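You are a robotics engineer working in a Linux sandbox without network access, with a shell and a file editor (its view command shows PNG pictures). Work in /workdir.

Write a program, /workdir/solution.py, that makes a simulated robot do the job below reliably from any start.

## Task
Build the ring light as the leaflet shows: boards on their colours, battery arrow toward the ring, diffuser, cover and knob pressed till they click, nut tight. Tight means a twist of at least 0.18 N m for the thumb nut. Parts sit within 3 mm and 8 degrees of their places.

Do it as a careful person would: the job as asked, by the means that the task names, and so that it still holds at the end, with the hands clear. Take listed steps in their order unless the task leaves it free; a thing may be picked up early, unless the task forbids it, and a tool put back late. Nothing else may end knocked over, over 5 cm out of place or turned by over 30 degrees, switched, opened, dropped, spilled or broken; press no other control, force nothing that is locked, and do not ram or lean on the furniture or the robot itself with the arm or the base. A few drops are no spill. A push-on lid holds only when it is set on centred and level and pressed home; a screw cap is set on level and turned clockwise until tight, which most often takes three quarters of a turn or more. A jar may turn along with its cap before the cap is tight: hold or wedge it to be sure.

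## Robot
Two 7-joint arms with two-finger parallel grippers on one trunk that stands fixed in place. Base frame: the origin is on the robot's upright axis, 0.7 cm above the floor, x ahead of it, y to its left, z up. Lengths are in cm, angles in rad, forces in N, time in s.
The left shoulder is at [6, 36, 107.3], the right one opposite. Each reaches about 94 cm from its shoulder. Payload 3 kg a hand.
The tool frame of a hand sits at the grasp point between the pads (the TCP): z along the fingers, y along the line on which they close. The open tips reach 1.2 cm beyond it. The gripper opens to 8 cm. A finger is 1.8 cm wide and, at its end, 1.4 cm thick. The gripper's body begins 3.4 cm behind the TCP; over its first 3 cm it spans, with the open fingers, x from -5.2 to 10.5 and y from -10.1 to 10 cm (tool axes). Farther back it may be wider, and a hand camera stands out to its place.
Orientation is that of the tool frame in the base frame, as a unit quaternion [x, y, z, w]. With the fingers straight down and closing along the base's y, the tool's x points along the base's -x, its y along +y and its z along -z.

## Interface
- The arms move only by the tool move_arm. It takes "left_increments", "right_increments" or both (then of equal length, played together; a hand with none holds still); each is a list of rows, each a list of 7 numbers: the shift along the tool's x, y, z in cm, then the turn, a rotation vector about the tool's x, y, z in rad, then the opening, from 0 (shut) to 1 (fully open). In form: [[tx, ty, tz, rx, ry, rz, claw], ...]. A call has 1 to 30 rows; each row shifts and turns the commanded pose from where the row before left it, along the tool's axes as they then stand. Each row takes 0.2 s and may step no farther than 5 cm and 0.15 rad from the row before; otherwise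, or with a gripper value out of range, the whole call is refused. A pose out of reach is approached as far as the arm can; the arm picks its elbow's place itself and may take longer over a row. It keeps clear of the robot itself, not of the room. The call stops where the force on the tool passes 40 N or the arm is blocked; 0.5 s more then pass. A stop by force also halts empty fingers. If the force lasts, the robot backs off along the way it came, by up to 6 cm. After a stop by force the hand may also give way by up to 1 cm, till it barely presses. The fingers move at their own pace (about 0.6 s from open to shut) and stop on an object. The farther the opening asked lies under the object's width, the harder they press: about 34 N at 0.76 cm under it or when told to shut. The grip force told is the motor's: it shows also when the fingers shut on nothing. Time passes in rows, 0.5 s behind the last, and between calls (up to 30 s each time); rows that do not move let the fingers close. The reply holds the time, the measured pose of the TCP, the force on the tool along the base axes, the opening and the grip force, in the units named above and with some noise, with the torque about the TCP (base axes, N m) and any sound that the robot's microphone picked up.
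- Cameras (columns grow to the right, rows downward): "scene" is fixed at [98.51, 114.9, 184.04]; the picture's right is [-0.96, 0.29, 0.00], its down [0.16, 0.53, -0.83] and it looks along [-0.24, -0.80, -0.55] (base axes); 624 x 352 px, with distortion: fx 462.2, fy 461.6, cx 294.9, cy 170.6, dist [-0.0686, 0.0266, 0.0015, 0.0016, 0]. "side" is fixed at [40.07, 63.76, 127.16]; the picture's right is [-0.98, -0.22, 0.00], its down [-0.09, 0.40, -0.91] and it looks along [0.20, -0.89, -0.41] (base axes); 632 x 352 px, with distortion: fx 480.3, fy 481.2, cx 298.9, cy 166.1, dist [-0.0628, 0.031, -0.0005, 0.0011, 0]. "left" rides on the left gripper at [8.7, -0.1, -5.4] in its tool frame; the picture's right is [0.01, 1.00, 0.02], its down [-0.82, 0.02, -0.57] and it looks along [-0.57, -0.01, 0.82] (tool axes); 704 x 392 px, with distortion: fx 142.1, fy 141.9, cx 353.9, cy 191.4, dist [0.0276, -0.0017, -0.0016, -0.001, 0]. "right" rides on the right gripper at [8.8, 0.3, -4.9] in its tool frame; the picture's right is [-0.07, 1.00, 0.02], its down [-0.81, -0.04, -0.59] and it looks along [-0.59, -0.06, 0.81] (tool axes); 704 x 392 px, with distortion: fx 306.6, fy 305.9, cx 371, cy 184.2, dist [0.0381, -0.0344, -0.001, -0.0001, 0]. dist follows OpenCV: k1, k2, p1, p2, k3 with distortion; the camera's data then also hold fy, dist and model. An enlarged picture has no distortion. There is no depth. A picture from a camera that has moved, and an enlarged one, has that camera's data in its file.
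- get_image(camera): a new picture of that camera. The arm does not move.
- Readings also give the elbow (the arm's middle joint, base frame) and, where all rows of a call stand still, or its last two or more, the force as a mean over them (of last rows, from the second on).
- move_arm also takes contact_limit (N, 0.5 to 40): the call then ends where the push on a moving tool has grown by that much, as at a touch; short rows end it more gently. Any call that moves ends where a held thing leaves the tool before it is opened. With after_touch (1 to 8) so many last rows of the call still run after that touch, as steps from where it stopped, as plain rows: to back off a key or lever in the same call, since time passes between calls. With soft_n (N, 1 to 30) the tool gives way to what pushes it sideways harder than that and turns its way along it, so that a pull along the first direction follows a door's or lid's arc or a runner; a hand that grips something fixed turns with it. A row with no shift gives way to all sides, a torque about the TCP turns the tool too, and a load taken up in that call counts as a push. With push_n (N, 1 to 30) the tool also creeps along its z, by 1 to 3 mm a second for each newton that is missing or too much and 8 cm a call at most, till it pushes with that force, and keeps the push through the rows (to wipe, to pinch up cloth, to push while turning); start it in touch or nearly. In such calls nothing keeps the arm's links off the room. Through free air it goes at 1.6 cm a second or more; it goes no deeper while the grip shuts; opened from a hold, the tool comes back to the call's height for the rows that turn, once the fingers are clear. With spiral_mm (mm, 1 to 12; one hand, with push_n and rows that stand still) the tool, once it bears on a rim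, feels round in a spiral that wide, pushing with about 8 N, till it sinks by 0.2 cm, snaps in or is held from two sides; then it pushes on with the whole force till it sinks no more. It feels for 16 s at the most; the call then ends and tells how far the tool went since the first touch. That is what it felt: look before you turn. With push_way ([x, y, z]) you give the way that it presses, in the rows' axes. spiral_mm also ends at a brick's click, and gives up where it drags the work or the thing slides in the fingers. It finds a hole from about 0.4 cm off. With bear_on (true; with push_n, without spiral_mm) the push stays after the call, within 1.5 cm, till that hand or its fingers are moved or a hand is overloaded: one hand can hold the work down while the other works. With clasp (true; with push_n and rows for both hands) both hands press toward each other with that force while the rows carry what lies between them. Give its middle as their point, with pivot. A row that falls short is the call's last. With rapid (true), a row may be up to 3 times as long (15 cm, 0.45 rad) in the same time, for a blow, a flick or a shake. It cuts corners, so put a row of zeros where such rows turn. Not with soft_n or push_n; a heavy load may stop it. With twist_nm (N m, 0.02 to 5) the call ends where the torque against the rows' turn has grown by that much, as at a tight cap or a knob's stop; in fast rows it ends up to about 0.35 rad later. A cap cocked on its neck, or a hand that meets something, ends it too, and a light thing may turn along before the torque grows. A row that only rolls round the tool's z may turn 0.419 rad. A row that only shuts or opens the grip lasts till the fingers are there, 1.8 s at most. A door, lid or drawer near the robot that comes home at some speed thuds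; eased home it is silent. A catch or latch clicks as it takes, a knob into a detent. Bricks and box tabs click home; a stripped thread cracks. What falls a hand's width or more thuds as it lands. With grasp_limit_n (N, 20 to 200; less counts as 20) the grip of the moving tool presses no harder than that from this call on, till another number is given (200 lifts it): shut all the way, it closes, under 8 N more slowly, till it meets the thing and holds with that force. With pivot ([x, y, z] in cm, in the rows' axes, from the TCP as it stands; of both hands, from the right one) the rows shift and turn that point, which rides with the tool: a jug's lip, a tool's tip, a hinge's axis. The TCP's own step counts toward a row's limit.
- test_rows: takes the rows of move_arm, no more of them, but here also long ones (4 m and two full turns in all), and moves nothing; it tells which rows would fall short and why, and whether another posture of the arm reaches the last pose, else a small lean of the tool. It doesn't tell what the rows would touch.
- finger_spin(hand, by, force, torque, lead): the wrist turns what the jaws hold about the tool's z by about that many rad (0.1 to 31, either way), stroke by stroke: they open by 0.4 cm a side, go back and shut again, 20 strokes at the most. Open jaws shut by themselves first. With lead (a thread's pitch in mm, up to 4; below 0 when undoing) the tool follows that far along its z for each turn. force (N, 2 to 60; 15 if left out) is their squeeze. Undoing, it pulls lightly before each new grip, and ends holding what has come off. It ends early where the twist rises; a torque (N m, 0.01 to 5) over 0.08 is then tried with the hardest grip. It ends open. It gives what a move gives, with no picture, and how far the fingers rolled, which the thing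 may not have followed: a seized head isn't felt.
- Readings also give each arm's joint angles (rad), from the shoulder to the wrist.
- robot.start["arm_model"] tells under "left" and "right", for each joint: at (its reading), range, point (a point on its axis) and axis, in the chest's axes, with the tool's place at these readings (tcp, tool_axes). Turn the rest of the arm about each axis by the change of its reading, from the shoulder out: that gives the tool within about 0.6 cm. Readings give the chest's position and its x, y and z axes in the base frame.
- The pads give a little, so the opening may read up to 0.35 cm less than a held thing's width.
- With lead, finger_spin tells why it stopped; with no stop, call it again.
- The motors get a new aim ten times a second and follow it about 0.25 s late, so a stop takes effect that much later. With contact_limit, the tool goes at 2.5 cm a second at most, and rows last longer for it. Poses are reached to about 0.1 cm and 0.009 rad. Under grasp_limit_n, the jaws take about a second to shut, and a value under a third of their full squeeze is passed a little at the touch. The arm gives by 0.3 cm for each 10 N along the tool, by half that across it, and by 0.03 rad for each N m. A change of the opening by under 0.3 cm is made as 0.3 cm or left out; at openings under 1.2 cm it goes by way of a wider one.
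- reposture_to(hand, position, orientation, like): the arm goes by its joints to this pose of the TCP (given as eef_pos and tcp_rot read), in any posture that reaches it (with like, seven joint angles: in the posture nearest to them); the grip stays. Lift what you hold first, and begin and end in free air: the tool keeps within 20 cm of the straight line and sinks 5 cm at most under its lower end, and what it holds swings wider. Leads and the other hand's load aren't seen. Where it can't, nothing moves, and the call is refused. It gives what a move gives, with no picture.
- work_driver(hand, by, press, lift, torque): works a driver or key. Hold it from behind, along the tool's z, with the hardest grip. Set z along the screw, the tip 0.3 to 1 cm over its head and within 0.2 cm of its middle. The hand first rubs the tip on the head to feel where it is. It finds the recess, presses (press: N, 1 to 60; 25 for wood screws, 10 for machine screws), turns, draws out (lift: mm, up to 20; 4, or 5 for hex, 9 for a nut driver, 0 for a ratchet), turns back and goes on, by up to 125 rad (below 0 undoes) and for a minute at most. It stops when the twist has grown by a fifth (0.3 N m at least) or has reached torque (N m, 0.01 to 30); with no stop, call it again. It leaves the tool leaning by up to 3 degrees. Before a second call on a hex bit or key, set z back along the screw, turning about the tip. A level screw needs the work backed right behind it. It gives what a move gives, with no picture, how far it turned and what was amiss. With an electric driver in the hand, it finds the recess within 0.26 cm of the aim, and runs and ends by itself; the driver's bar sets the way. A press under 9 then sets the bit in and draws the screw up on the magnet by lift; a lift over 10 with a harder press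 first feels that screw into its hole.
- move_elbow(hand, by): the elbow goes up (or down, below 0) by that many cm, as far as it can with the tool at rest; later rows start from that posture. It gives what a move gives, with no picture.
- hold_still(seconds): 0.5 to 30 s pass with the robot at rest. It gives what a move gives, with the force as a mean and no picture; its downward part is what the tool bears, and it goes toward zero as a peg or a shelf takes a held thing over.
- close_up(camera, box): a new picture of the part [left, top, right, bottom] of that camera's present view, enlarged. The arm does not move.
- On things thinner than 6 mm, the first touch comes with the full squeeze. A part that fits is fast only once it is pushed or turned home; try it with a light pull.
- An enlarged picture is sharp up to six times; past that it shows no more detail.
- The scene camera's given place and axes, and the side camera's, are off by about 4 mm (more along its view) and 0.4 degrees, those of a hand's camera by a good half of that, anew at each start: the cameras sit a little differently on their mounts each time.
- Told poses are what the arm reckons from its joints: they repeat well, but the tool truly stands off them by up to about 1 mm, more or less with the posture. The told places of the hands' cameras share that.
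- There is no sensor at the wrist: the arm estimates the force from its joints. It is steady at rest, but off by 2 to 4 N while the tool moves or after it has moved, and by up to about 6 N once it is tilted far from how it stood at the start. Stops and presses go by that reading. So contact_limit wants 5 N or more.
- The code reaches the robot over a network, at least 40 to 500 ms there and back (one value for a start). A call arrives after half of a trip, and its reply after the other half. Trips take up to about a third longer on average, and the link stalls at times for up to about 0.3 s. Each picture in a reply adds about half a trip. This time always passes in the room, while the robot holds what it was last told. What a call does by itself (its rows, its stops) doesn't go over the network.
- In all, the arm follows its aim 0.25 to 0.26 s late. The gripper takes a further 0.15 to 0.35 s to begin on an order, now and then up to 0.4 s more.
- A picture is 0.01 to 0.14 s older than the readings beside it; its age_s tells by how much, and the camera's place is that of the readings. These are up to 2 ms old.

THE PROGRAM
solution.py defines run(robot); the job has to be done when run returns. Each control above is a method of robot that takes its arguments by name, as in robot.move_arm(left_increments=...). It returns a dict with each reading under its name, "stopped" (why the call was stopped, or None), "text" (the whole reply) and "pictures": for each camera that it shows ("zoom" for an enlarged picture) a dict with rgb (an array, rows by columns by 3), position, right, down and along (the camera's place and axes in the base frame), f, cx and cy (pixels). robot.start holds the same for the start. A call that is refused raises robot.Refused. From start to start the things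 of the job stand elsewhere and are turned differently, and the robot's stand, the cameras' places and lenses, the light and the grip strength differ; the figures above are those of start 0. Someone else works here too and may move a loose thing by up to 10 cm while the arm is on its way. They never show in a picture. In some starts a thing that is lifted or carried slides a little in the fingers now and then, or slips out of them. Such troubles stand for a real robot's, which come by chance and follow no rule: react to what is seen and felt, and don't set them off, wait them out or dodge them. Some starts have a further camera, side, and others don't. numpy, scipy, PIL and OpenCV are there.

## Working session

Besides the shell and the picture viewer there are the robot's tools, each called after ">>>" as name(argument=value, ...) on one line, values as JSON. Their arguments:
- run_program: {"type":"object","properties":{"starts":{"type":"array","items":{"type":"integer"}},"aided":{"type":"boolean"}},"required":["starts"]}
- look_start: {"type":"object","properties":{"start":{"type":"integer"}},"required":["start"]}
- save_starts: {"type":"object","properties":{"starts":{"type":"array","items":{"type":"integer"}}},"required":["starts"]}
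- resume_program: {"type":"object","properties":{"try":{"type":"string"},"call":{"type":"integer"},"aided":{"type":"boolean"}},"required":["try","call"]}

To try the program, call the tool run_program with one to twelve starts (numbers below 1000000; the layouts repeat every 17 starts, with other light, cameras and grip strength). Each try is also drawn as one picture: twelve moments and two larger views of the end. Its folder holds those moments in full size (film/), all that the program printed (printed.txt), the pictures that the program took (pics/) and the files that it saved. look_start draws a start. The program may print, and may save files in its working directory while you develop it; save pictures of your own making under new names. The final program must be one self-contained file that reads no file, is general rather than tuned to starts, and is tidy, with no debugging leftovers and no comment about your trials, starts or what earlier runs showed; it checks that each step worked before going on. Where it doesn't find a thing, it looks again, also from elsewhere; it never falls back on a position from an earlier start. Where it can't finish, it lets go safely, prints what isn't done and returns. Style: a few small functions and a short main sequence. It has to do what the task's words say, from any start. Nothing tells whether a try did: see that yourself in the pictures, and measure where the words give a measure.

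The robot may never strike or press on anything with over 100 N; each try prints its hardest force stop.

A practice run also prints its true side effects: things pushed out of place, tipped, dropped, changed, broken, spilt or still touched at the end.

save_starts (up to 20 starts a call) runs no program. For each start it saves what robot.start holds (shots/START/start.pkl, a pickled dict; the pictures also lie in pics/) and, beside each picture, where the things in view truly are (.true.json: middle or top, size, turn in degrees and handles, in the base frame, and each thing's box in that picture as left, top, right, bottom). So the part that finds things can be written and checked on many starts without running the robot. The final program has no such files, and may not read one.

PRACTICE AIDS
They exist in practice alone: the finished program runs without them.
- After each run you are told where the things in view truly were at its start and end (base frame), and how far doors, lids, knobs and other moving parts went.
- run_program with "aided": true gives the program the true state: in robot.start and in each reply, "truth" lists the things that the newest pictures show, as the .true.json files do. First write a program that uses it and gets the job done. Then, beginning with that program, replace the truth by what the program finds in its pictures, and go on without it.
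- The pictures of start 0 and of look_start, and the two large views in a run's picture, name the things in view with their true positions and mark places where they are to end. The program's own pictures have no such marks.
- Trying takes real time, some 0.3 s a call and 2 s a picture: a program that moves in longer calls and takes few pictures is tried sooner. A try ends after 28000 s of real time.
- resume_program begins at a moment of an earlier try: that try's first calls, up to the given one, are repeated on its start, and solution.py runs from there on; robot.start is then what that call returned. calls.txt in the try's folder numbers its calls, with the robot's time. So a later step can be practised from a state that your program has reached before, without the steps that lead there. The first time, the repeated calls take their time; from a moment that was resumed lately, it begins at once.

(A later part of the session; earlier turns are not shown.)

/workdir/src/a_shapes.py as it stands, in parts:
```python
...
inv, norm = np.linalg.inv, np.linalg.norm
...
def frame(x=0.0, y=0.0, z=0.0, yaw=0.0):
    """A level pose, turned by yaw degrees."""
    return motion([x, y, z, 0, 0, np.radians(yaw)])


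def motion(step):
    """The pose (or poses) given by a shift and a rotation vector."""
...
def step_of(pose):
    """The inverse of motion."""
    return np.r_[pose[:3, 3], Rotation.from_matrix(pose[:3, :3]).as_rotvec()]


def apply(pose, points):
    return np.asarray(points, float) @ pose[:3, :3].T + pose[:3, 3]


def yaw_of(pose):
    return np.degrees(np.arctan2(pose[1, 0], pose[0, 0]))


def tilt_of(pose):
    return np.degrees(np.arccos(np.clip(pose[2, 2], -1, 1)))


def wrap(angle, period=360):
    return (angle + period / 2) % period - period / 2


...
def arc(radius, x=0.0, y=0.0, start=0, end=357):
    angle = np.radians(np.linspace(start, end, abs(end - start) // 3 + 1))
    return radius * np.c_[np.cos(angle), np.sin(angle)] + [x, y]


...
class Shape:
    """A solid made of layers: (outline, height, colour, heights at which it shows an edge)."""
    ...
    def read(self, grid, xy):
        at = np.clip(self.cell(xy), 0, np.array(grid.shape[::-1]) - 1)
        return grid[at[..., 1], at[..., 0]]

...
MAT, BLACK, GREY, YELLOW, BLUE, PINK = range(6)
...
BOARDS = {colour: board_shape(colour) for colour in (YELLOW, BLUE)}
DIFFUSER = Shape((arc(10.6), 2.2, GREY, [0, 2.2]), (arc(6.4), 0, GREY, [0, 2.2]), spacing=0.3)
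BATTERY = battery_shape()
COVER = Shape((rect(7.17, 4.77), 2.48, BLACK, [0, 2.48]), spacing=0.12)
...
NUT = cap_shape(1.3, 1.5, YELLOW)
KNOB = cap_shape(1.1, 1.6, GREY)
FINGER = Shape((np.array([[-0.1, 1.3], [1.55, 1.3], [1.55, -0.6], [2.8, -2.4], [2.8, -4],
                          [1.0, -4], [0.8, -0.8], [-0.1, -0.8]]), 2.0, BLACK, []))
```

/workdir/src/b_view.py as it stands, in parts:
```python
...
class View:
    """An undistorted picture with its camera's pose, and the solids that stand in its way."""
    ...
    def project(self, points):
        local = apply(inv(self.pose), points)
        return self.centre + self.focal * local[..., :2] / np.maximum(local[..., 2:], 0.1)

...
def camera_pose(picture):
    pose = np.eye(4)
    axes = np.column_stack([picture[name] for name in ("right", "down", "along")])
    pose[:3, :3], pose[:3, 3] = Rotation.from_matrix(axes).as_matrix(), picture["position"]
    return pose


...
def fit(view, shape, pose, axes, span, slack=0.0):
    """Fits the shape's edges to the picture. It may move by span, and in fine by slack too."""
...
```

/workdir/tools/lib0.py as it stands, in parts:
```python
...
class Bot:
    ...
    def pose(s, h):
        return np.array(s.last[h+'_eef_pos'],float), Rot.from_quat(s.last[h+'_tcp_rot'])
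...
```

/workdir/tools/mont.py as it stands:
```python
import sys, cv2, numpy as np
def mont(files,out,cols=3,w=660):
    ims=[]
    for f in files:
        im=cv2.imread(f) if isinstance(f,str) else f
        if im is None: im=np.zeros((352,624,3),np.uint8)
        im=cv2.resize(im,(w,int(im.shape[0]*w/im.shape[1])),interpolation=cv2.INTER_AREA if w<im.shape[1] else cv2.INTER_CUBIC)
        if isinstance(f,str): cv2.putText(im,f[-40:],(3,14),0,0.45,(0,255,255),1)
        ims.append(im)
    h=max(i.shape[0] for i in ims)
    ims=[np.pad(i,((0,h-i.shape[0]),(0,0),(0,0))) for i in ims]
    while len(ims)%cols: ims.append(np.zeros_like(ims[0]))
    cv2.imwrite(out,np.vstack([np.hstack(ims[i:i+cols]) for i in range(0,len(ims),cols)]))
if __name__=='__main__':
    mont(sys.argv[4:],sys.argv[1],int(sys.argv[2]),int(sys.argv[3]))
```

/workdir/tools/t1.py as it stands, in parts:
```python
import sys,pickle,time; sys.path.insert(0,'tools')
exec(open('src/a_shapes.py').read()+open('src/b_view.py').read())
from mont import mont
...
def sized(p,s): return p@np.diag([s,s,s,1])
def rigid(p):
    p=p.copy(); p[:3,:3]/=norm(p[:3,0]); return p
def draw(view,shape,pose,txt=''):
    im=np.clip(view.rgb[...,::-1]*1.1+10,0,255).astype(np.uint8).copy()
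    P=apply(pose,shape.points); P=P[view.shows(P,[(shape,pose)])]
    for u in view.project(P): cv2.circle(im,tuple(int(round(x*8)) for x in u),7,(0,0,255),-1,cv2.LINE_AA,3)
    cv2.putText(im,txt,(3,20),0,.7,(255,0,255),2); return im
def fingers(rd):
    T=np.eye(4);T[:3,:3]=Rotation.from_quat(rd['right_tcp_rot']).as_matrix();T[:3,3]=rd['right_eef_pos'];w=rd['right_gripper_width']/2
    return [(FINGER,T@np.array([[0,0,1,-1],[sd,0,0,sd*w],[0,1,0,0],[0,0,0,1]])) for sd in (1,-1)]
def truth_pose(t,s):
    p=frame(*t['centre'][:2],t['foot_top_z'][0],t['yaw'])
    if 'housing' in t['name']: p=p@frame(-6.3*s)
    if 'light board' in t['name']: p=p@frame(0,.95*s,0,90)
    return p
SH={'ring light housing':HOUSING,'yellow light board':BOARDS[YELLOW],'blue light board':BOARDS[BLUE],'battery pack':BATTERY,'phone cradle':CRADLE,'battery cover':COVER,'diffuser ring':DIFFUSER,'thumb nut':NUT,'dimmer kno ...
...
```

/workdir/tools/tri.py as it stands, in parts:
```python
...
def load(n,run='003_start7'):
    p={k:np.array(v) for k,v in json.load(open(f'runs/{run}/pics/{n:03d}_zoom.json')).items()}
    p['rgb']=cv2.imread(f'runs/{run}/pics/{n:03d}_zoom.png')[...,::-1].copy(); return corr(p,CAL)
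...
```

View /workdir/out/a.png

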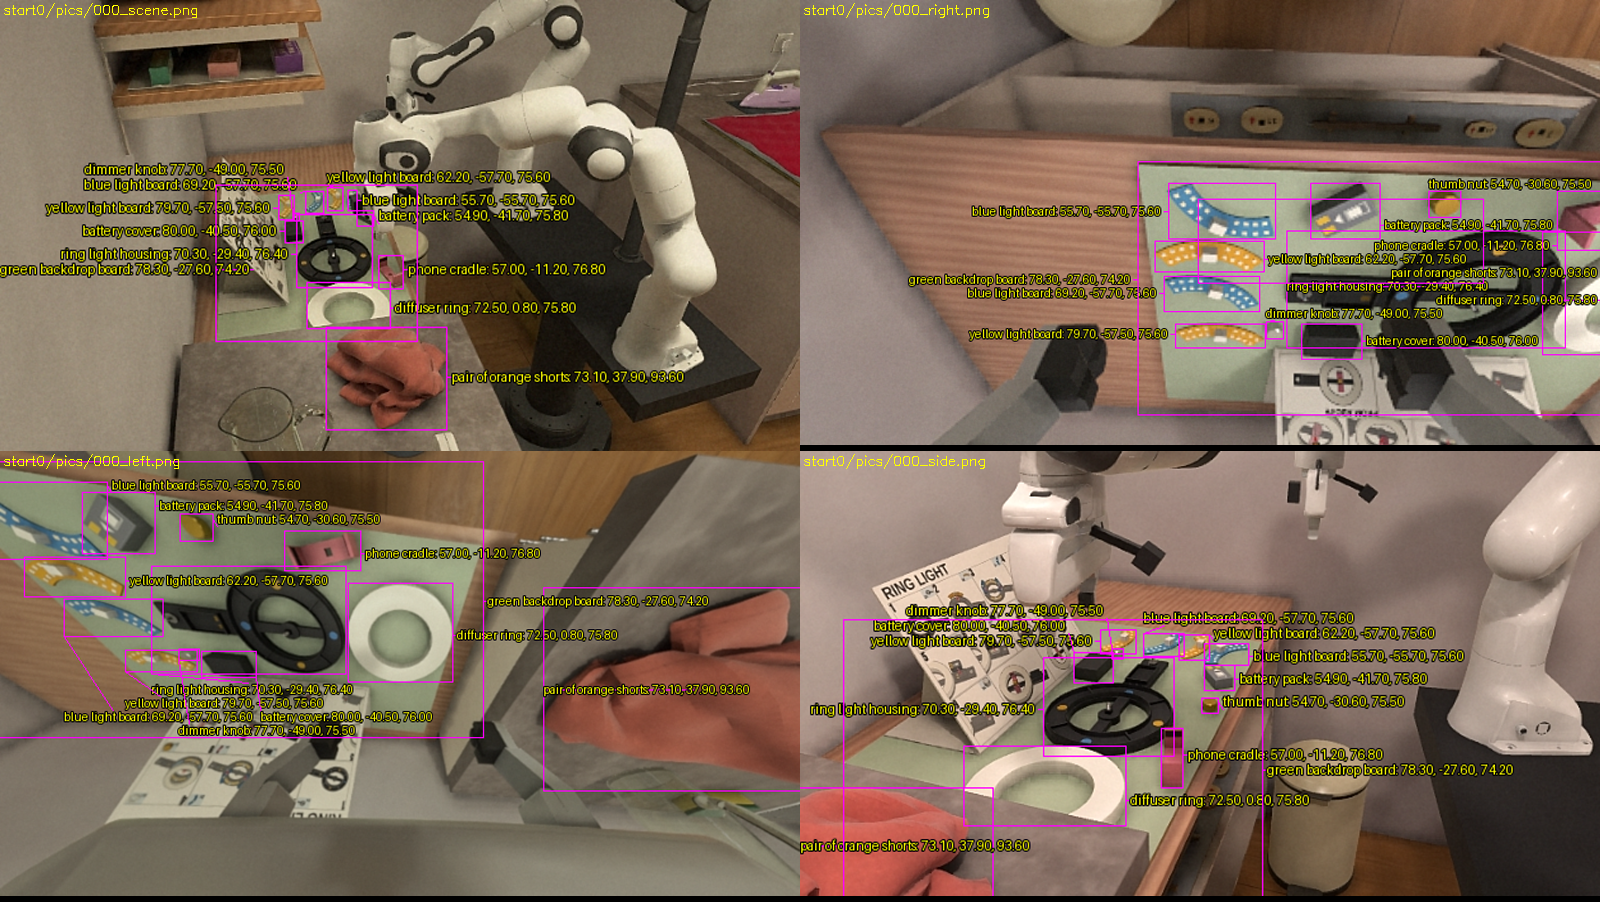

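```bash
cd /workdir && cat > tools/t2.py <<'E'
import sys; sys.path.insert(0,'tools')
from t1 import *
CAL=pickle.load(open('out/cal.pkl','rb'))
rng=np.random.default_rng(0)
R={};ims=[]
for st_ in CAL:
    LOG,tags,st=pickle.load(open(f'runs/005_start{st_}/log.pkl','rb'))
    x=CAL[st_]; s=x[10]
    for (p,rd),t in zip(LOG,tags):
        if t[0]!='part' or t[1]['name'] not in SH: continue
        t=t[1]; sh=SH[t['name']]; tp=truth_pose(t,s); tp[2,3]=x[8]
        v=View(p,motion(x[:6]),fingers(rd))
        rnd=sh in (NUT,KNOB,DIFFUSER)
        g=tp@frame(*rng.uniform(-.5,.5,2),0,0 if rnd else rng.uniform(-6,6))
        f=fit(v,sh,sized(g,s),g,[.8,.8,0,0,0,0 if rnd else .15])
        e=step_of(inv(tp)@rigid(f.pose)); d=f.pose[:3,3]-tp[:3,3]
        R.setdefault(t['name'],[]).append([st_,d[0],d[1],np.degrees(e[5]),f.quality,f.seen])
        if st_ in (3,): ims.append(draw(v,sh,f.pose,'%.2f'%f.quality))
for k,v in R.items():
    v=np.array(v); print(k,len(v),'rms',np.sqrt((v[:,1:4]**2).mean(0)),'max',abs(v[:,1:4]).max(0),'q',np.sort(v[:,4])[[0,1,len(v)//2,-1]].round(2),'seen',v[:,5].min().round(2))
mont(ims,'out/a.png',3,560)
E
python tools/t2.py
```

```text
yellow light board 20 rms [0.071 0.081 0.317] max [0.182 0.133 0.547] q [0.98 0.98 1.   1.  ] seen 0.96
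blue light board 20 rms [0.062 0.081 0.306] max [0.135 0.144 0.509] q [0.99 0.99 1.   1.  ] seen 0.97
battery pack 10 rms [0.042 0.07  0.235] max [0.058 0.126 0.423] q [0.78 0.79 0.83 0.94] seen 0.76
battery cover 10 rms [0.07  0.081 0.221] max [0.146 0.109 0.422] q [0.93 0.95 0.99 0.99] seen 0.66
dimmer knob 10 rms [0.083 0.079 0.   ] max [0.169 0.15  0.   ] q [0.62 0.69 0.76 0.82] seen 0.83
thumb nut 10 rms [0.065 0.075 0.   ] max [0.118 0.151 0.   ] q [0.62 0.69 0.78 0.95] seen 0.8
phone cradle 10 rms [0.066 0.06  0.274] max [0.162 0.097 0.411] q [0.82 0.87 0.91 0.96] seen 0.67
diffuser ring 10 rms [0.231 0.146 0.   ] max [0.413 0.221 0.   ] q [0.48 0.49 0.51 0.57] seen 0.69
```

View /workdir/out/a.png

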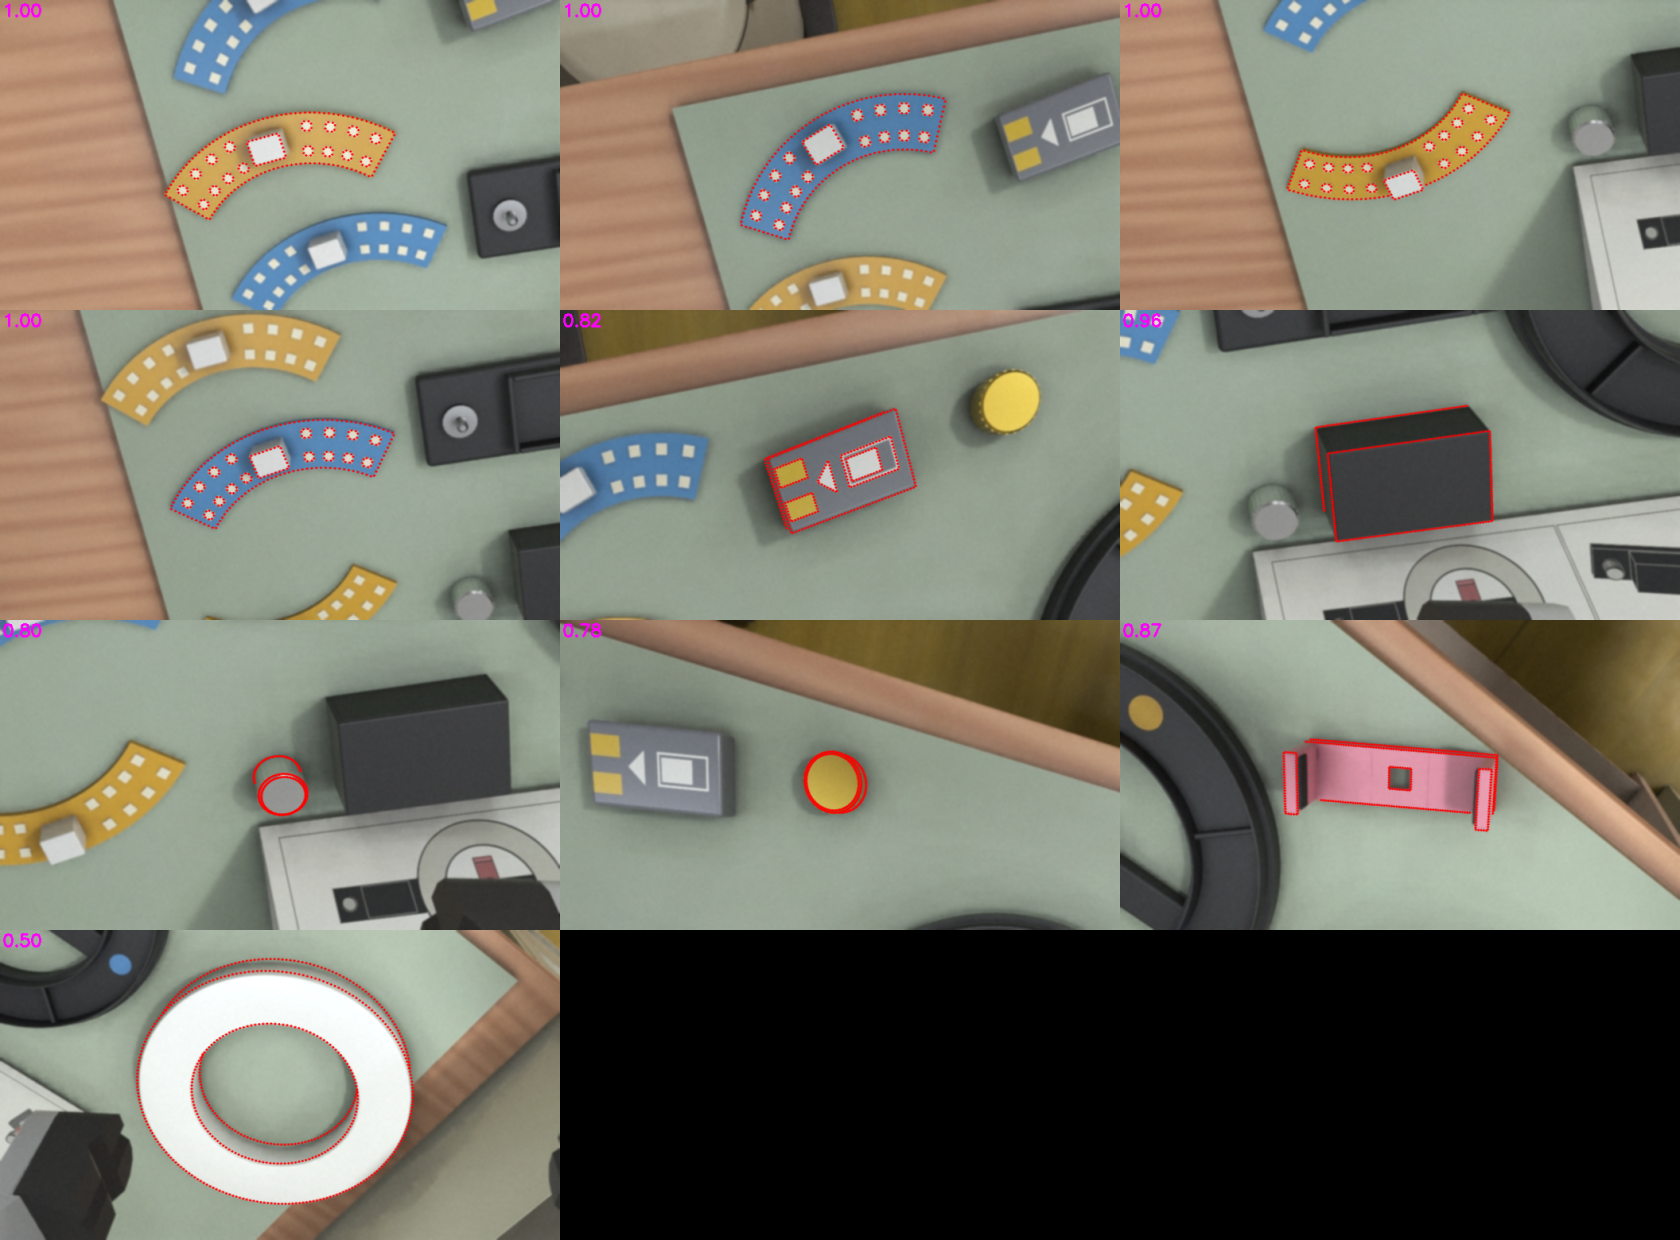

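```bash
cd /workdir && cat > tools/t3.py <<'E'
import sys; sys.path.insert(0,'tools')
from t1 import *
CAL=pickle.load(open('out/cal.pkl','rb'))
D=[]
for st_ in CAL:
    LOG,tags,st=pickle.load(open(f'runs/005_start{st_}/log.pkl','rb'))
    x=CAL[st_]; s=x[10]
    for (p,rd),t in zip(LOG,tags):
        if t[0]!='part' or t[1]['name']!='diffuser ring': continue
        t=t[1]; tp=truth_pose(t,s); tp[2,3]=x[8]
        D.append((View(p,motion(x[:6]),fingers(rd)),tp,s))
def ev(sh):
    F=[fit(v,sh,sized(tp,s),tp,[.3,.3,0,0,0,0]) for v,tp,s in D]
    e=np.array([f.pose[:2,3]-d[1][:2,3] for f,d in zip(F,D)])
    return np.mean([f.quality for f in F]).round(3),e.mean(0),e.std(0)
for ri in (6.0,6.1,6.2,6.3,6.4,6.5,6.6):
    print('ri',ri,*ev(Shape((arc(10.6),2.2,GREY,[]),(arc(ri),0,GREY,[2.2]),spacing=.3)),'| bottom',*ev(Shape((arc(10.6),2.2,GREY,[]),(arc(ri),0,GREY,[0]),spacing=.3)))
for ro in (10.2,10.3,10.4,10.5,10.6,10.7):
    print('ro',ro,*ev(Shape((arc(ro),2.2,GREY,[2.2]),spacing=.3)),'| bottom',*ev(Shape((arc(ro),2.2,GREY,[0]),spacing=.3)))
E
python tools/t3.py; ls runs/003_start7/pics/*.png runs/004_start7/pics/*.png | wc -l; python tools/mont.py out/a.png 6 280 runs/003_start7/pics/*zoom.png
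```

```text
ri 6.0 0.422 [-0.101 -0.125] [0.388 0.242] | bottom 0.622 [ 0.234 -0.015] [0.104 0.124]
ri 6.1 0.454 [-0.199 -0.119] [0.278 0.235] | bottom 0.601 [ 0.32  -0.097] [0.084 0.172]
ri 6.2 0.486 [-0.34  -0.204] [0.087 0.124] | bottom 0.641 [0.187 0.134] [0.13  0.218]
ri 6.3 0.49 [-0.277 -0.161] [0.046 0.082] | bottom 0.701 [0.125 0.2  ] [0.17  0.153]
ri 6.4 0.509 [-0.207 -0.077] [0.09  0.074] | bottom 0.799 [0.272 0.205] [0.115 0.058]
ri 6.5 0.997 [-0.09  -0.026] [0.093 0.065] | bottom 0.748 [0.179 0.153] [0.141 0.054]
ri 6.6 0.611 [ 0.013 -0.04 ] [0.086 0.062] | bottom 0.68 [0.026 0.208] [0.112 0.048]
ro 10.2 0.374 [-0.017 -0.185] [0.131 0.187] | bottom 0.651 [-0.277  0.13 ] [0.085 0.121]
ro 10.3 0.456 [-0.173 -0.067] [0.145 0.142] | bottom 0.691 [-0.178  0.19 ] [0.135 0.096]
ro 10.4 0.948 [-0.093 -0.039] [0.1   0.066] | bottom 0.741 [-0.08   0.222] [0.098 0.068]
ro 10.5 0.981 [-0.075 -0.013] [0.082 0.065] | bottom 0.786 [0.047 0.257] [0.097 0.049]
ro 10.6 0.542 [-0.236 -0.086] [0.099 0.118] | bottom 0.763 [0.164 0.283] [0.098 0.062]
ro 10.7 0.559 [-0.303 -0.176] [0.087 0.12 ] | bottom 0.703 [0.197 0.127] [0.059 0.161]
53
```

View /workdir/out/a.png

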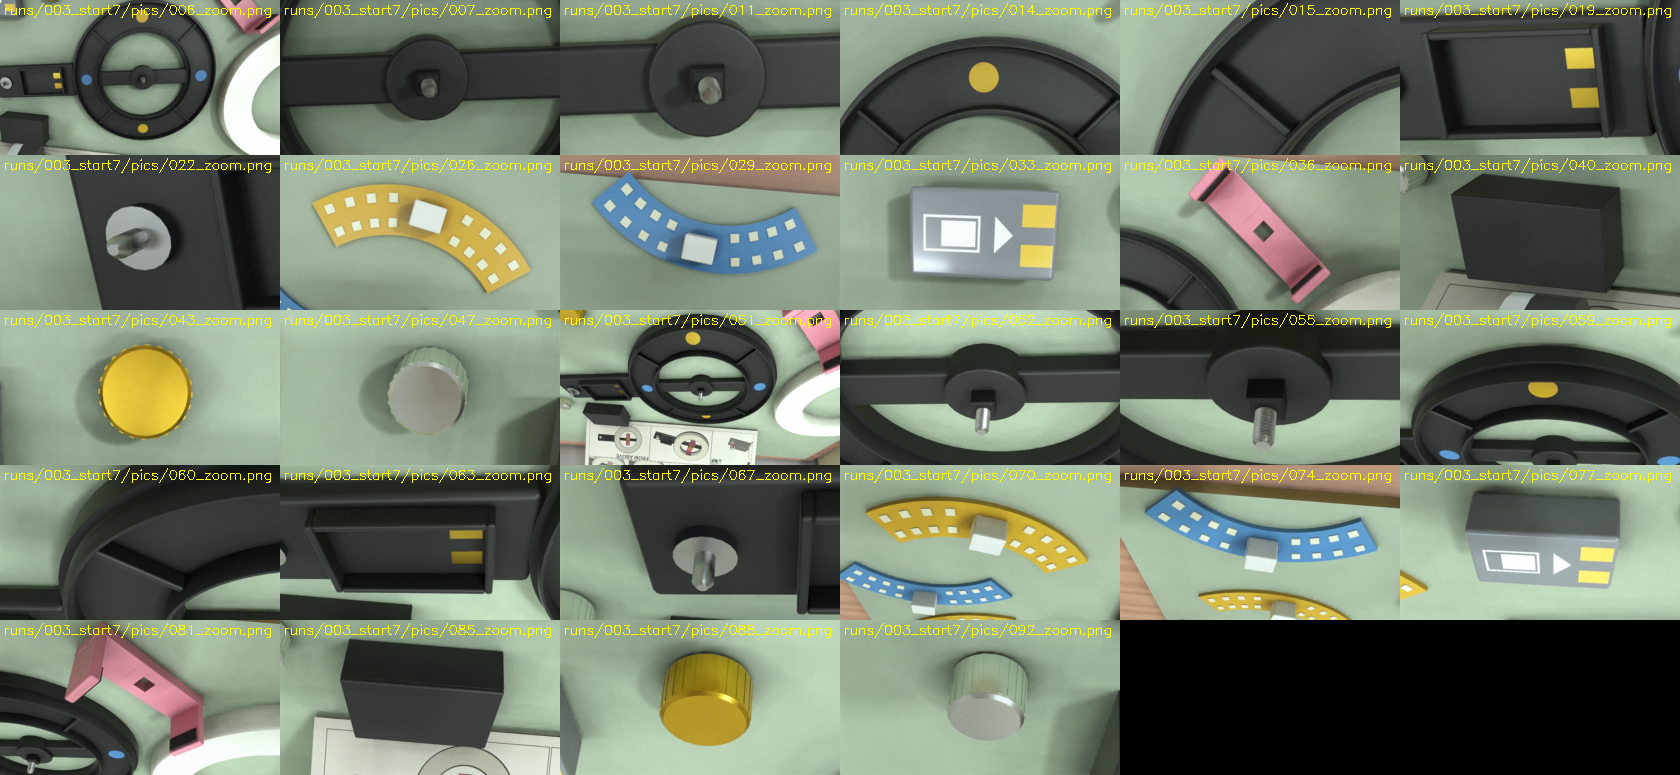

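```bash
cd /workdir && cat >> tools/t3.py <<'E'
sh=Shape((arc(10.6),2.08,GREY,[0]),(arc(10.47),2.2,GREY,[2.2]),(arc(6.51),2.08,GREY,[2.2]),(arc(6.4),0,GREY,[0]),spacing=.9)
ims=[]
for v,tp,s in D[:4]:
    f=fit(v,sh,sized(tp,s),tp,[.3,.3,0,0,0,0]); im=draw(v,sh,f.pose); ims.append(im[:300,130:570])
print(ev(sh))
mont(ims,'out/a.png',2,800)
E
python tools/t3.py | tail -1
```

```text
(np.float64(0.931), array([-0.084, -0.023]), array([0.093, 0.065]))
```

View /workdir/out/a.png

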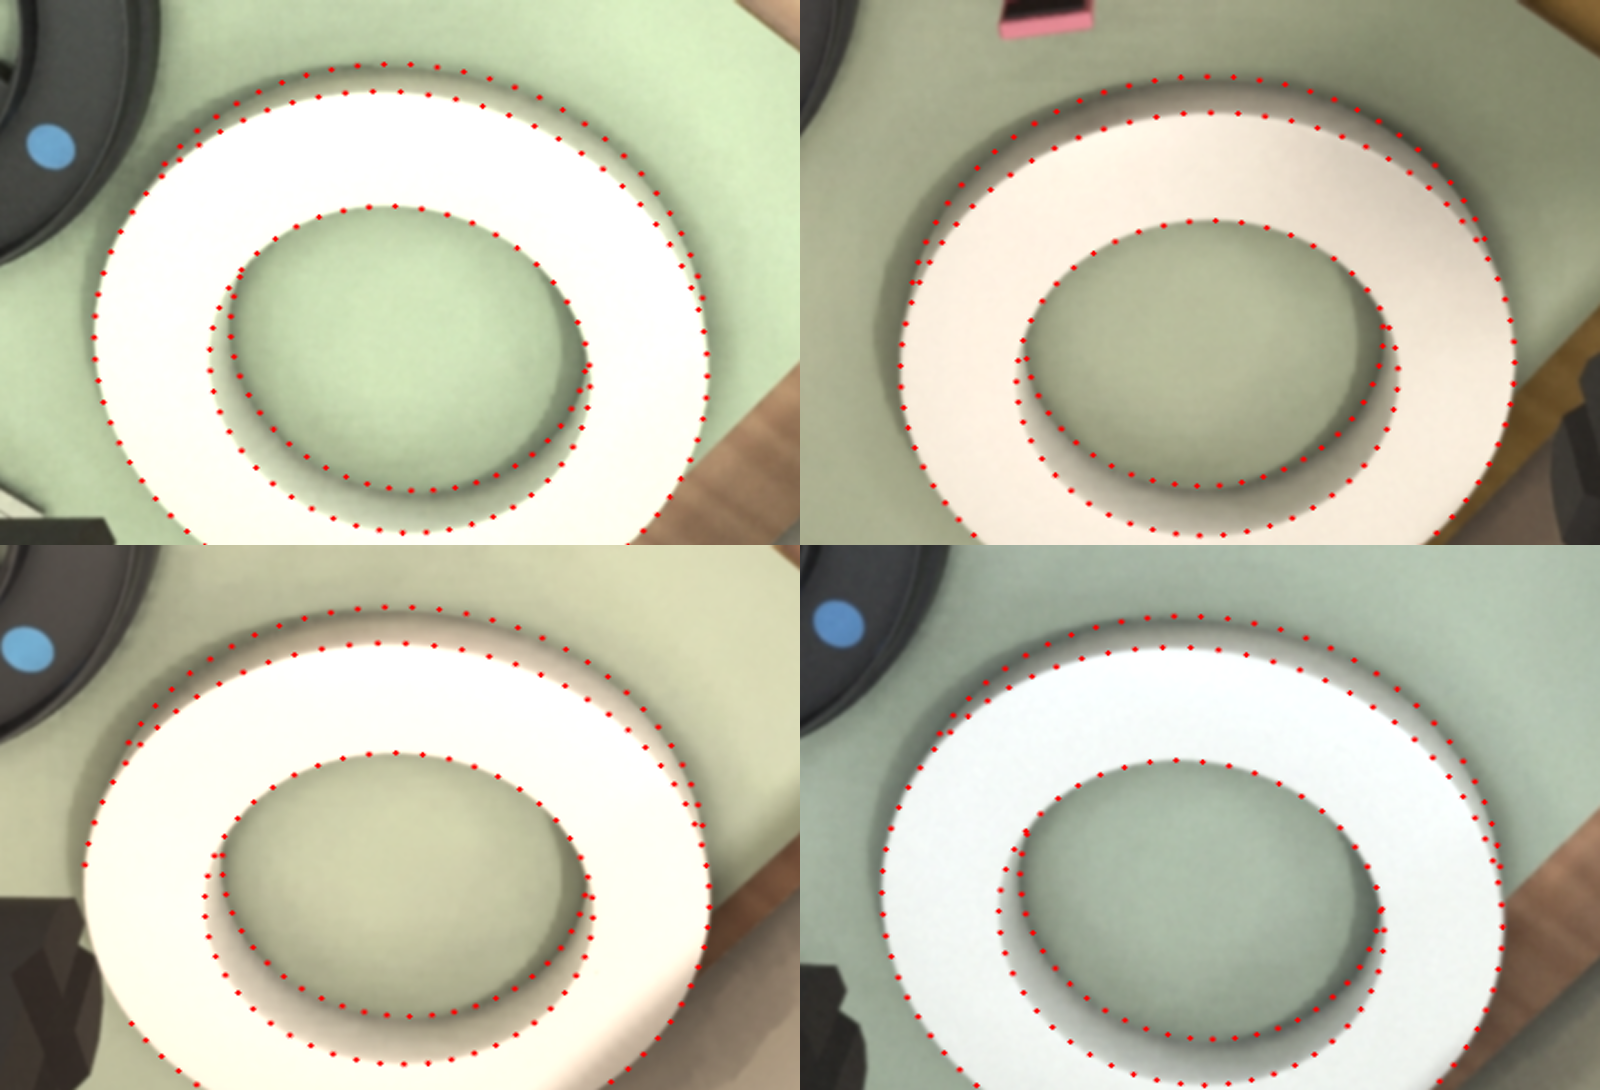

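>>> save_starts(starts=[17,34,51,20,37,1003])

```text
shots/17: start.pkl, pics/000_scene.true.json, pics/000_right.true.json, pics/000_left.true.json, pics/000_side.true.json
shots/34: start.pkl, pics/000_scene.true.json, pics/000_right.true.json, pics/000_left.true.json, pics/000_side.true.json
shots/51: start.pkl, pics/000_scene.true.json, pics/000_right.true.json, pics/000_left.true.json, pics/000_side.true.json
shots/20: start.pkl, pics/000_scene.true.json, pics/000_right.true.json, pics/000_left.true.json, pics/000_side.true.json
shots/37: start.pkl, pics/000_scene.true.json, pics/000_right.true.json, pics/000_left.true.json, pics/000_side.true.json
shots/1003: start.pkl, pics/000_scene.true.json, pics/000_right.true.json, pics/000_left.true.json, pics/000_side.true.json
```

```bash
cd /workdir && cat > tools/truths.py <<'E'
import json,glob
def things(st):
    T={}
    for f in glob.glob(f'/workdir/shots/{st}/pics/*.true.json'):
        t=json.load(open(f))
        for x in t['things']:
            if 'size' in x: T[(x['name'],tuple(x['centre']))]=x
    return list(T.values())
if __name__=='__main__':
  for st in (0,17,34,51,1003,3,20,37):
    T=things(st); o=[]
    for n in ('housing','yellow','blue','pack','cover','knob','leaflet'):
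        for x in T:
            if n in x['name']: o.append('%s %.0f,%.0f/%d'%(n[:3],*x['centre'][:2],x['yaw'])+(' s%.2f z%.1f'%(x['size'][1]/21.2,x['foot_top_z'][0]) if n=='housing' else str(x['size']) if n=='leaflet' else ''))
    print(st,' '.join(o))
E
python tools/truths.py
```

```text
0 hou 70,-29/-95 s1.06 z74.7 yel 62,-58/82 yel 80,-58/80 blu 56,-56/-120 blu 69,-58/67 pac 55,-42/121 cov 80,-40/85 kno 78,-49/-40
17 hou 70,-29/-95 s1.06 z74.7 yel 62,-58/82 yel 80,-58/80 blu 56,-56/-120 blu 69,-58/67 pac 55,-42/121 cov 80,-40/85 kno 78,-49/-40
34 hou 70,-29/-95 s1.06 z74.7 yel 62,-58/82 yel 80,-58/80 blu 56,-56/-120 blu 69,-58/67 pac 55,-42/121 cov 80,-40/85 kno 78,-49/-40
51 hou 70,-29/-95 s1.06 z74.7 yel 62,-58/82 yel 80,-58/80 blu 56,-56/-120 blu 69,-58/67 pac 55,-42/121 cov 80,-40/85 kno 78,-49/-40
1003 hou 70,-29/-95 s1.06 z74.7 yel 62,-58/82 yel 80,-58/80 blu 56,-56/-120 blu 69,-58/67 pac 55,-42/121 cov 80,-40/85 kno 78,-49/-40
3 hou 71,-28/-93 s1.08 z74.5 yel 64,-57/92 yel 82,-57/-80 blu 56,-55/107 blu 71,-55/97 pac 57,-42/97 cov 82,-39/87 kno 83,-46/-89
20 hou 71,-28/-93 s1.08 z74.5 yel 64,-57/92 yel 82,-57/-80 blu 56,-55/107 blu 71,-55/97 pac 57,-42/97 cov 82,-39/87 kno 83,-46/-89
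37 hou 71,-28/-93 s1.08 z74.5 yel 64,-57/92 yel 82,-57/-80 blu 56,-55/107 blu 71,-55/97 pac 57,-42/97 cov 82,-39/87 kno 83,-46/-89
```

```bash
cd /workdir && python - <<'E'
import re
s=open('src/a_shapes.py').read()
s=s.replace('''DIFFUSER = Shape((arc(10.6), 2.2, GREY, [0, 2.2]), (arc(6.4), 0, GREY, [0, 2.2]), spacing=0.3)
''','''DIFFUSER = Shape((arc(10.6), 2.08, GREY, []), (arc(10.47), 2.2, GREY, [2.2]),
                 (arc(6.51), 2.08, GREY, [2.2]), (arc(6.4), 0, MAT, []))
''')
s=s.replace('''def yaw_of(pose):''','''def sized(pose, scale):
    """The pose of a part that is scale times as large as its shape."""
    return pose @ np.diag([scale, scale, scale, 1])


def rigid(pose):
    return sized(pose, 1 / norm(pose[:3, 0]))


def raised(pose, height):
    return frame(z=height) @ pose


def yaw_of(pose):''')
s=s.replace("np.clip(pose[2, 2], -1, 1)","np.clip(rigid(pose)[2, 2], -1, 1)")
open('src/a_shapes.py','w').write(s)
E
grep -h -A14 "move_arm" runs/005_start0/calls.txt | head -8 | cut -c1-300; python - <<'E'
import pickle
LOG,tags,st=pickle.load(open('/workdir/runs/005_start0/log.pkl','rb'))
print(LOG[0][1].keys()); print(LOG[0][1]['text']); print(st.keys()); print(st['arm_model']['right'])
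E
```

```text
1 3.0 s move_arm
2 5.0 s move_arm
3 6.2 s hold_still
4 6.4 s close_up
5 6.7 s close_up
6 7.0 s close_up
7 7.3 s close_up
8 7.6 s close_up
dict_keys(['stopped', 'text', 'time', 'left_eef_pos', 'left_tcp_rot', 'left_ft_force', 'left_mean force', 'left_moment', 'left_gripper_width', 'left_grip_force', 'left_joint angles', 'left_elbow', 'right_eef_pos', 'right_tcp_rot', 'right_ft_force', 'right_mean force', 'right_moment', 'right_gripper_width', 'right_grip_force', 'right_joint angles', 'right_elbow', 'chest position', 'chest axes', 'truth'])
time: 6.2
left_eef_pos: [38.01, 37.92, 110.01]
left_tcp_rot: [0.001, 1.0, 0.0, -0.002]
left_ft_force: [0.2, 1.4, 0.6]
left_mean force: [0.21, 1.41, 0.63]
left_moment: [-0.15, -0.11, 0.16]
left_gripper_width: 7.99
left_grip_force: 0.0
left_joint angles: [0.141, -0.764, -0.173, 2.669, -0.127, 1.236, 0.058]
left_elbow: [-9.71, 39.7, 135.7]
right_eef_pos: [62.24, -50.06, 107.98]
right_tcp_rot: [0.12, 0.984, 0.015, -0.13]
right_ft_force: [0.5, 0.9, 1.4]
right_mean force: [0.51, 0.82, 1.4]
right_moment: [-0.27, 0.07, 0.31]
right_gripper_width: 7.99
right_grip_force: 0.1
right_joint angles: [-0.393, 0.258, 0.168, 1.67, -0.04, 1.48, 0.026]
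right_elbow: [21.2, -40.81, 135.81]
chest position: [-0.0, 0.02, 107.31]
chest axes: [[1.0, 0.0, 0.0], [0.0, 1.0, 0.0], [0.0, 0.0, 1.0]]
dict_keys(['stopped', 'text', 'time', 'left_eef_pos', 'left_tcp_rot', 'left_ft_force', 'left_moment', 'left_gripper_width', 'left_grip_force', 'left_joint angles', 'left_elbow', 'right_eef_pos', 'right_tcp_rot', 'right_ft_force', 'right_moment', 'right_gripper_width', 'right_grip_force', 'right_joint angles', 'right_elbow', 'chest position', 'chest axes', 'truth', 'pictures', 'arm_model'])
{'at': [-0.50021, -0.4852, 0.01571, 2.6611, 0.00942, 0.96639, -0.49114], 'range': [[-2.86234, 2.86234], [-1.72788, 1.72788], [-2.86234, 2.86234], [0.10472, 3.03687], [-2.86234, 2.86234], [-0.57596, 3.12414], [-3.64774, 2.07694]], 'point': [[6.0, -36.0, 0.0], [6.0, -36.0, 0.0], [-6.93, -28.93, 27.95], [-0.47, -32.32, 31.8], [31.55, -49.37, 16.74], [31.55, -49.37, 16.74], [39.3, -53.52, 6.04]], 'axis': [[0.0, 0.0, 1.0], [0.4796, 0.8775, 0.0], [-0.4093, 0.2237, 0.8845], [0.4674, 0.884, -0.0073], [0.7251, -0.3881, -0.5688], [0.4722, 0.8815, 0.0004], [-0.0003, 0.0006, -1.0]], 'slides': [False, False, False, False, False, False, False], 'tcp': [39.3, -53.51, -3.96], 'tool_axes': [[-1.0, 0.0006, 0.0003], [0.0006, 1.0, 0.0006], [-0.0003, 0.0006, -1.0]]}
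```

```bash
cd /workdir && cat >> src/b_view.py <<'E'

def adjust(views, fits, pose, freedom):
    """Joins the fits of one thing in several views into one pose, and a change of the mount.

    freedom tells how far x, y, z, yaw, the size and the six numbers of the mount may change.
    """
    freedom = np.pad(freedom, (0, 11 - len(freedom)))
    free = np.diag(freedom)[:, freedom > 0]

    def result(x):
        change = free @ x
        return sized(pose @ frame(*change[:4]), 1 + change[4]), motion(change[5:])

    def misses(x):
        place, mount = result(x)
        parts = [3 * x]
        for view, found in zip(views, fits):
            points = apply(view.pose @ inv(view.pose @ mount) @ place, found.points)
            miss = ((view.project(points) - found.targets) * found.normals).sum(1)
            parts.append(miss * np.sqrt(found.weights))
        return np.concatenate(parts)

    return result(least_squares(misses, np.zeros(free.shape[1])).x)

E
cat > src/c_arm.py <<'E'

# ---------------------------------------------------------------- the arm

OPEN = 8.0


def hand(x, y, z, yaw, pitch=0.0):
    """A tool pose with the fingers down, leaning by pitch degrees toward the camera's side."""
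    return frame(x, y, z, yaw) @ motion([0, 0, 0, 0, np.radians(180 + pitch), 0])


def fingers(tool, width):
    """Both fingers as solids with their poses."""
    return [(FINGER, tool @ [[0, 0, 1, -1], [side, 0, 0, side * width / 2], [0, 1, 0, 0],
                             [0, 0, 0, 1]]) for side in (1, -1)]


class Arm:
    """One arm. It keeps the last reading, and the pose and opening that it was last told."""

    def __init__(self, robot, side):
        self.robot, self.side, self.reading = robot, side, robot.start
        self.shoulder = np.add(robot.start["chest position"],
                               robot.start["arm_model"][side]["point"][1])
        self.lens = robot.start["pictures"][side]
        self.camera = inv(self.pose) @ camera_pose(self.lens)
        self.aim, self.opening, self.clicks = self.pose, OPEN, 0

    def read(self, name):
        return self.reading[f"{self.side}_{name}"]

    @property
    def pose(self):
        return motion([*self.read("eef_pos"), *Rotation.from_quat(self.read("tcp_rot")).as_rotvec()])

    @property
    def width(self):
        return self.read("gripper_width")

    def call(self, control, **options):
        self.reading = getattr(self.robot, control)(**options)
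        self.clicks += "click" in self.reading["text"]
        return self.reading

    def bearing(self, pose):
        x, y, _ = pose[:3, 3] - self.shoulder
        return np.degrees(np.arctan2(y, x))

    def twist(self, pose):
        """How many degrees the wrist stands from the middle of its range at this pose."""
        return wrap(np.degrees(np.arctan2(-pose[0, 1], pose[1, 1])) - self.bearing(pose) - 45)

    def stretch(self, pose):
        """How far the wrist is from the shoulder at this pose."""
        x, y, z = apply(inv(pose), self.shoulder)
        return np.hypot(np.hypot(x, y) - 8.8, z + 20.7)

    def line(self, start, goal, stride):
        """Poses from start to goal, turning the way that the wrist allows."""
        ends = []
        for pose in (start, goal):
            level = [*pose[:3, 3], self.twist(pose) + self.bearing(pose) + 45]
            ends.append(np.r_[level, step_of(inv(hand(*level)) @ pose)])
        way = ends[1] - ends[0]
        turn = np.radians(abs(way[3])) + norm(way[7:])
        count = int(max(norm(way[:3]) / stride, turn / 0.14)) + 1
        return [hand(*at[:4]) @ motion(at[4:]) for at in np.linspace(*ends, count + 1)[1:]]

    def move(self, *goals, stride=4.0, **options):
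        """Goes through the goals in straight lines; tells why it stopped early, if it did."""
        poses = [self.aim]
        for goal in goals:
            poses += self.line(poses[-1], goal, stride)
        rows = [[*step_of(inv(a) @ b).tolist(), self.opening / OPEN]
                for a, b in zip(poses, poses[1:])]
        for first in range(0, len(rows), 30):
            options[f"{self.side}_increments"] = rows[first:first + 30]
            stopped = self.call("move_arm", **options)["stopped"]
            if stopped:
                break
        astray = stopped or "push_n" in options or norm((poses[-1] - self.pose)[:3, 3]) > 0.5
        self.aim = self.pose if astray else poses[-1]
        return stopped

    def settle(self, goal):
        """Takes out what the arm is still off from a goal that it has nearly reached."""
        for _ in range(4):
            miss = step_of(inv(goal) @ self.pose)
            if norm(miss[:3]) < 0.025 and norm(miss[3:]) < 0.004:
                break
            self.move(goal @ inv(self.pose) @ self.aim)

    def grip(self, opening):
        self.opening = float(np.clip(opening, 0, OPEN))
        self.move(self.aim)

    def picture(self, points):
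        """A close-up of the region that holds the points, as far as the camera sees it."""
        local = apply(inv(self.pose @ self.camera), points)
        rays = local[:, :2] / np.maximum(local[:, 2:], 0.5)
        lens, size = self.lens, np.array(self.lens["rgb"].shape[1::-1])
        pixels = np.clip(rays, [-1.1, -0.65], [1.1, 0.95]) * lens["f"] + [lens["cx"], lens["cy"]]
        low = np.clip(pixels.min(0), 0, size - 40)
        box = [int(edge) for edge in (*low, *np.clip(pixels.max(0), low + 30, size))]
        return self.robot.close_up(camera=self.side, box=box)["pictures"]["zoom"]

E
cat > src/x_exp1.py <<'E'
np.set_printoptions(precision=2,suppress=True,linewidth=170)
def run(robot):
    L=Arm(robot,'left'); L.move(hand(38,38,110,0))
    a=Arm(robot,'right')
    rng=np.random.default_rng(0)
    def e(g): 
        d=(a.pose-g)[:3,3]*10; r=step_of(inv(g)@a.pose)[3:]*1000
        return '[%.1f %.1f %.1f|%.0f %.0f %.0f]'%(*d,*r)
    for g in (hand(58,-40,90,20),hand(72,-20,90,100),hand(80,-45,92,170,25),hand(66,-5,90,-40),hand(78,-15,92,0)):
        o=[]
        a.move(g); o.append(e(g))
        g=raised(g,-5); a.move(g,stride=1.5); o.append(e(g))
        a.call('hold_still',seconds=.5); o.append('h'+e(g))
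        for i in range(3):
            a.move(g@inv(a.pose)@a.aim); o.append('s'+e(g))
        g=raised(g,-.5); a.move(g,stride=.2,contact_limit=6); o.append('d'+e(g))
        a.move(g@inv(a.pose)@a.aim); o.append('s'+e(g))
        g=raised(g,-1); a.move(g,stride=.2,contact_limit=6); o.append('d'+e(g))
        print(*o,a.read('ft_force'))
E
cat src/a_shapes.py src/b_view.py src/c_arm.py src/x_exp1.py > solution.py
```

```text
(no output)
```

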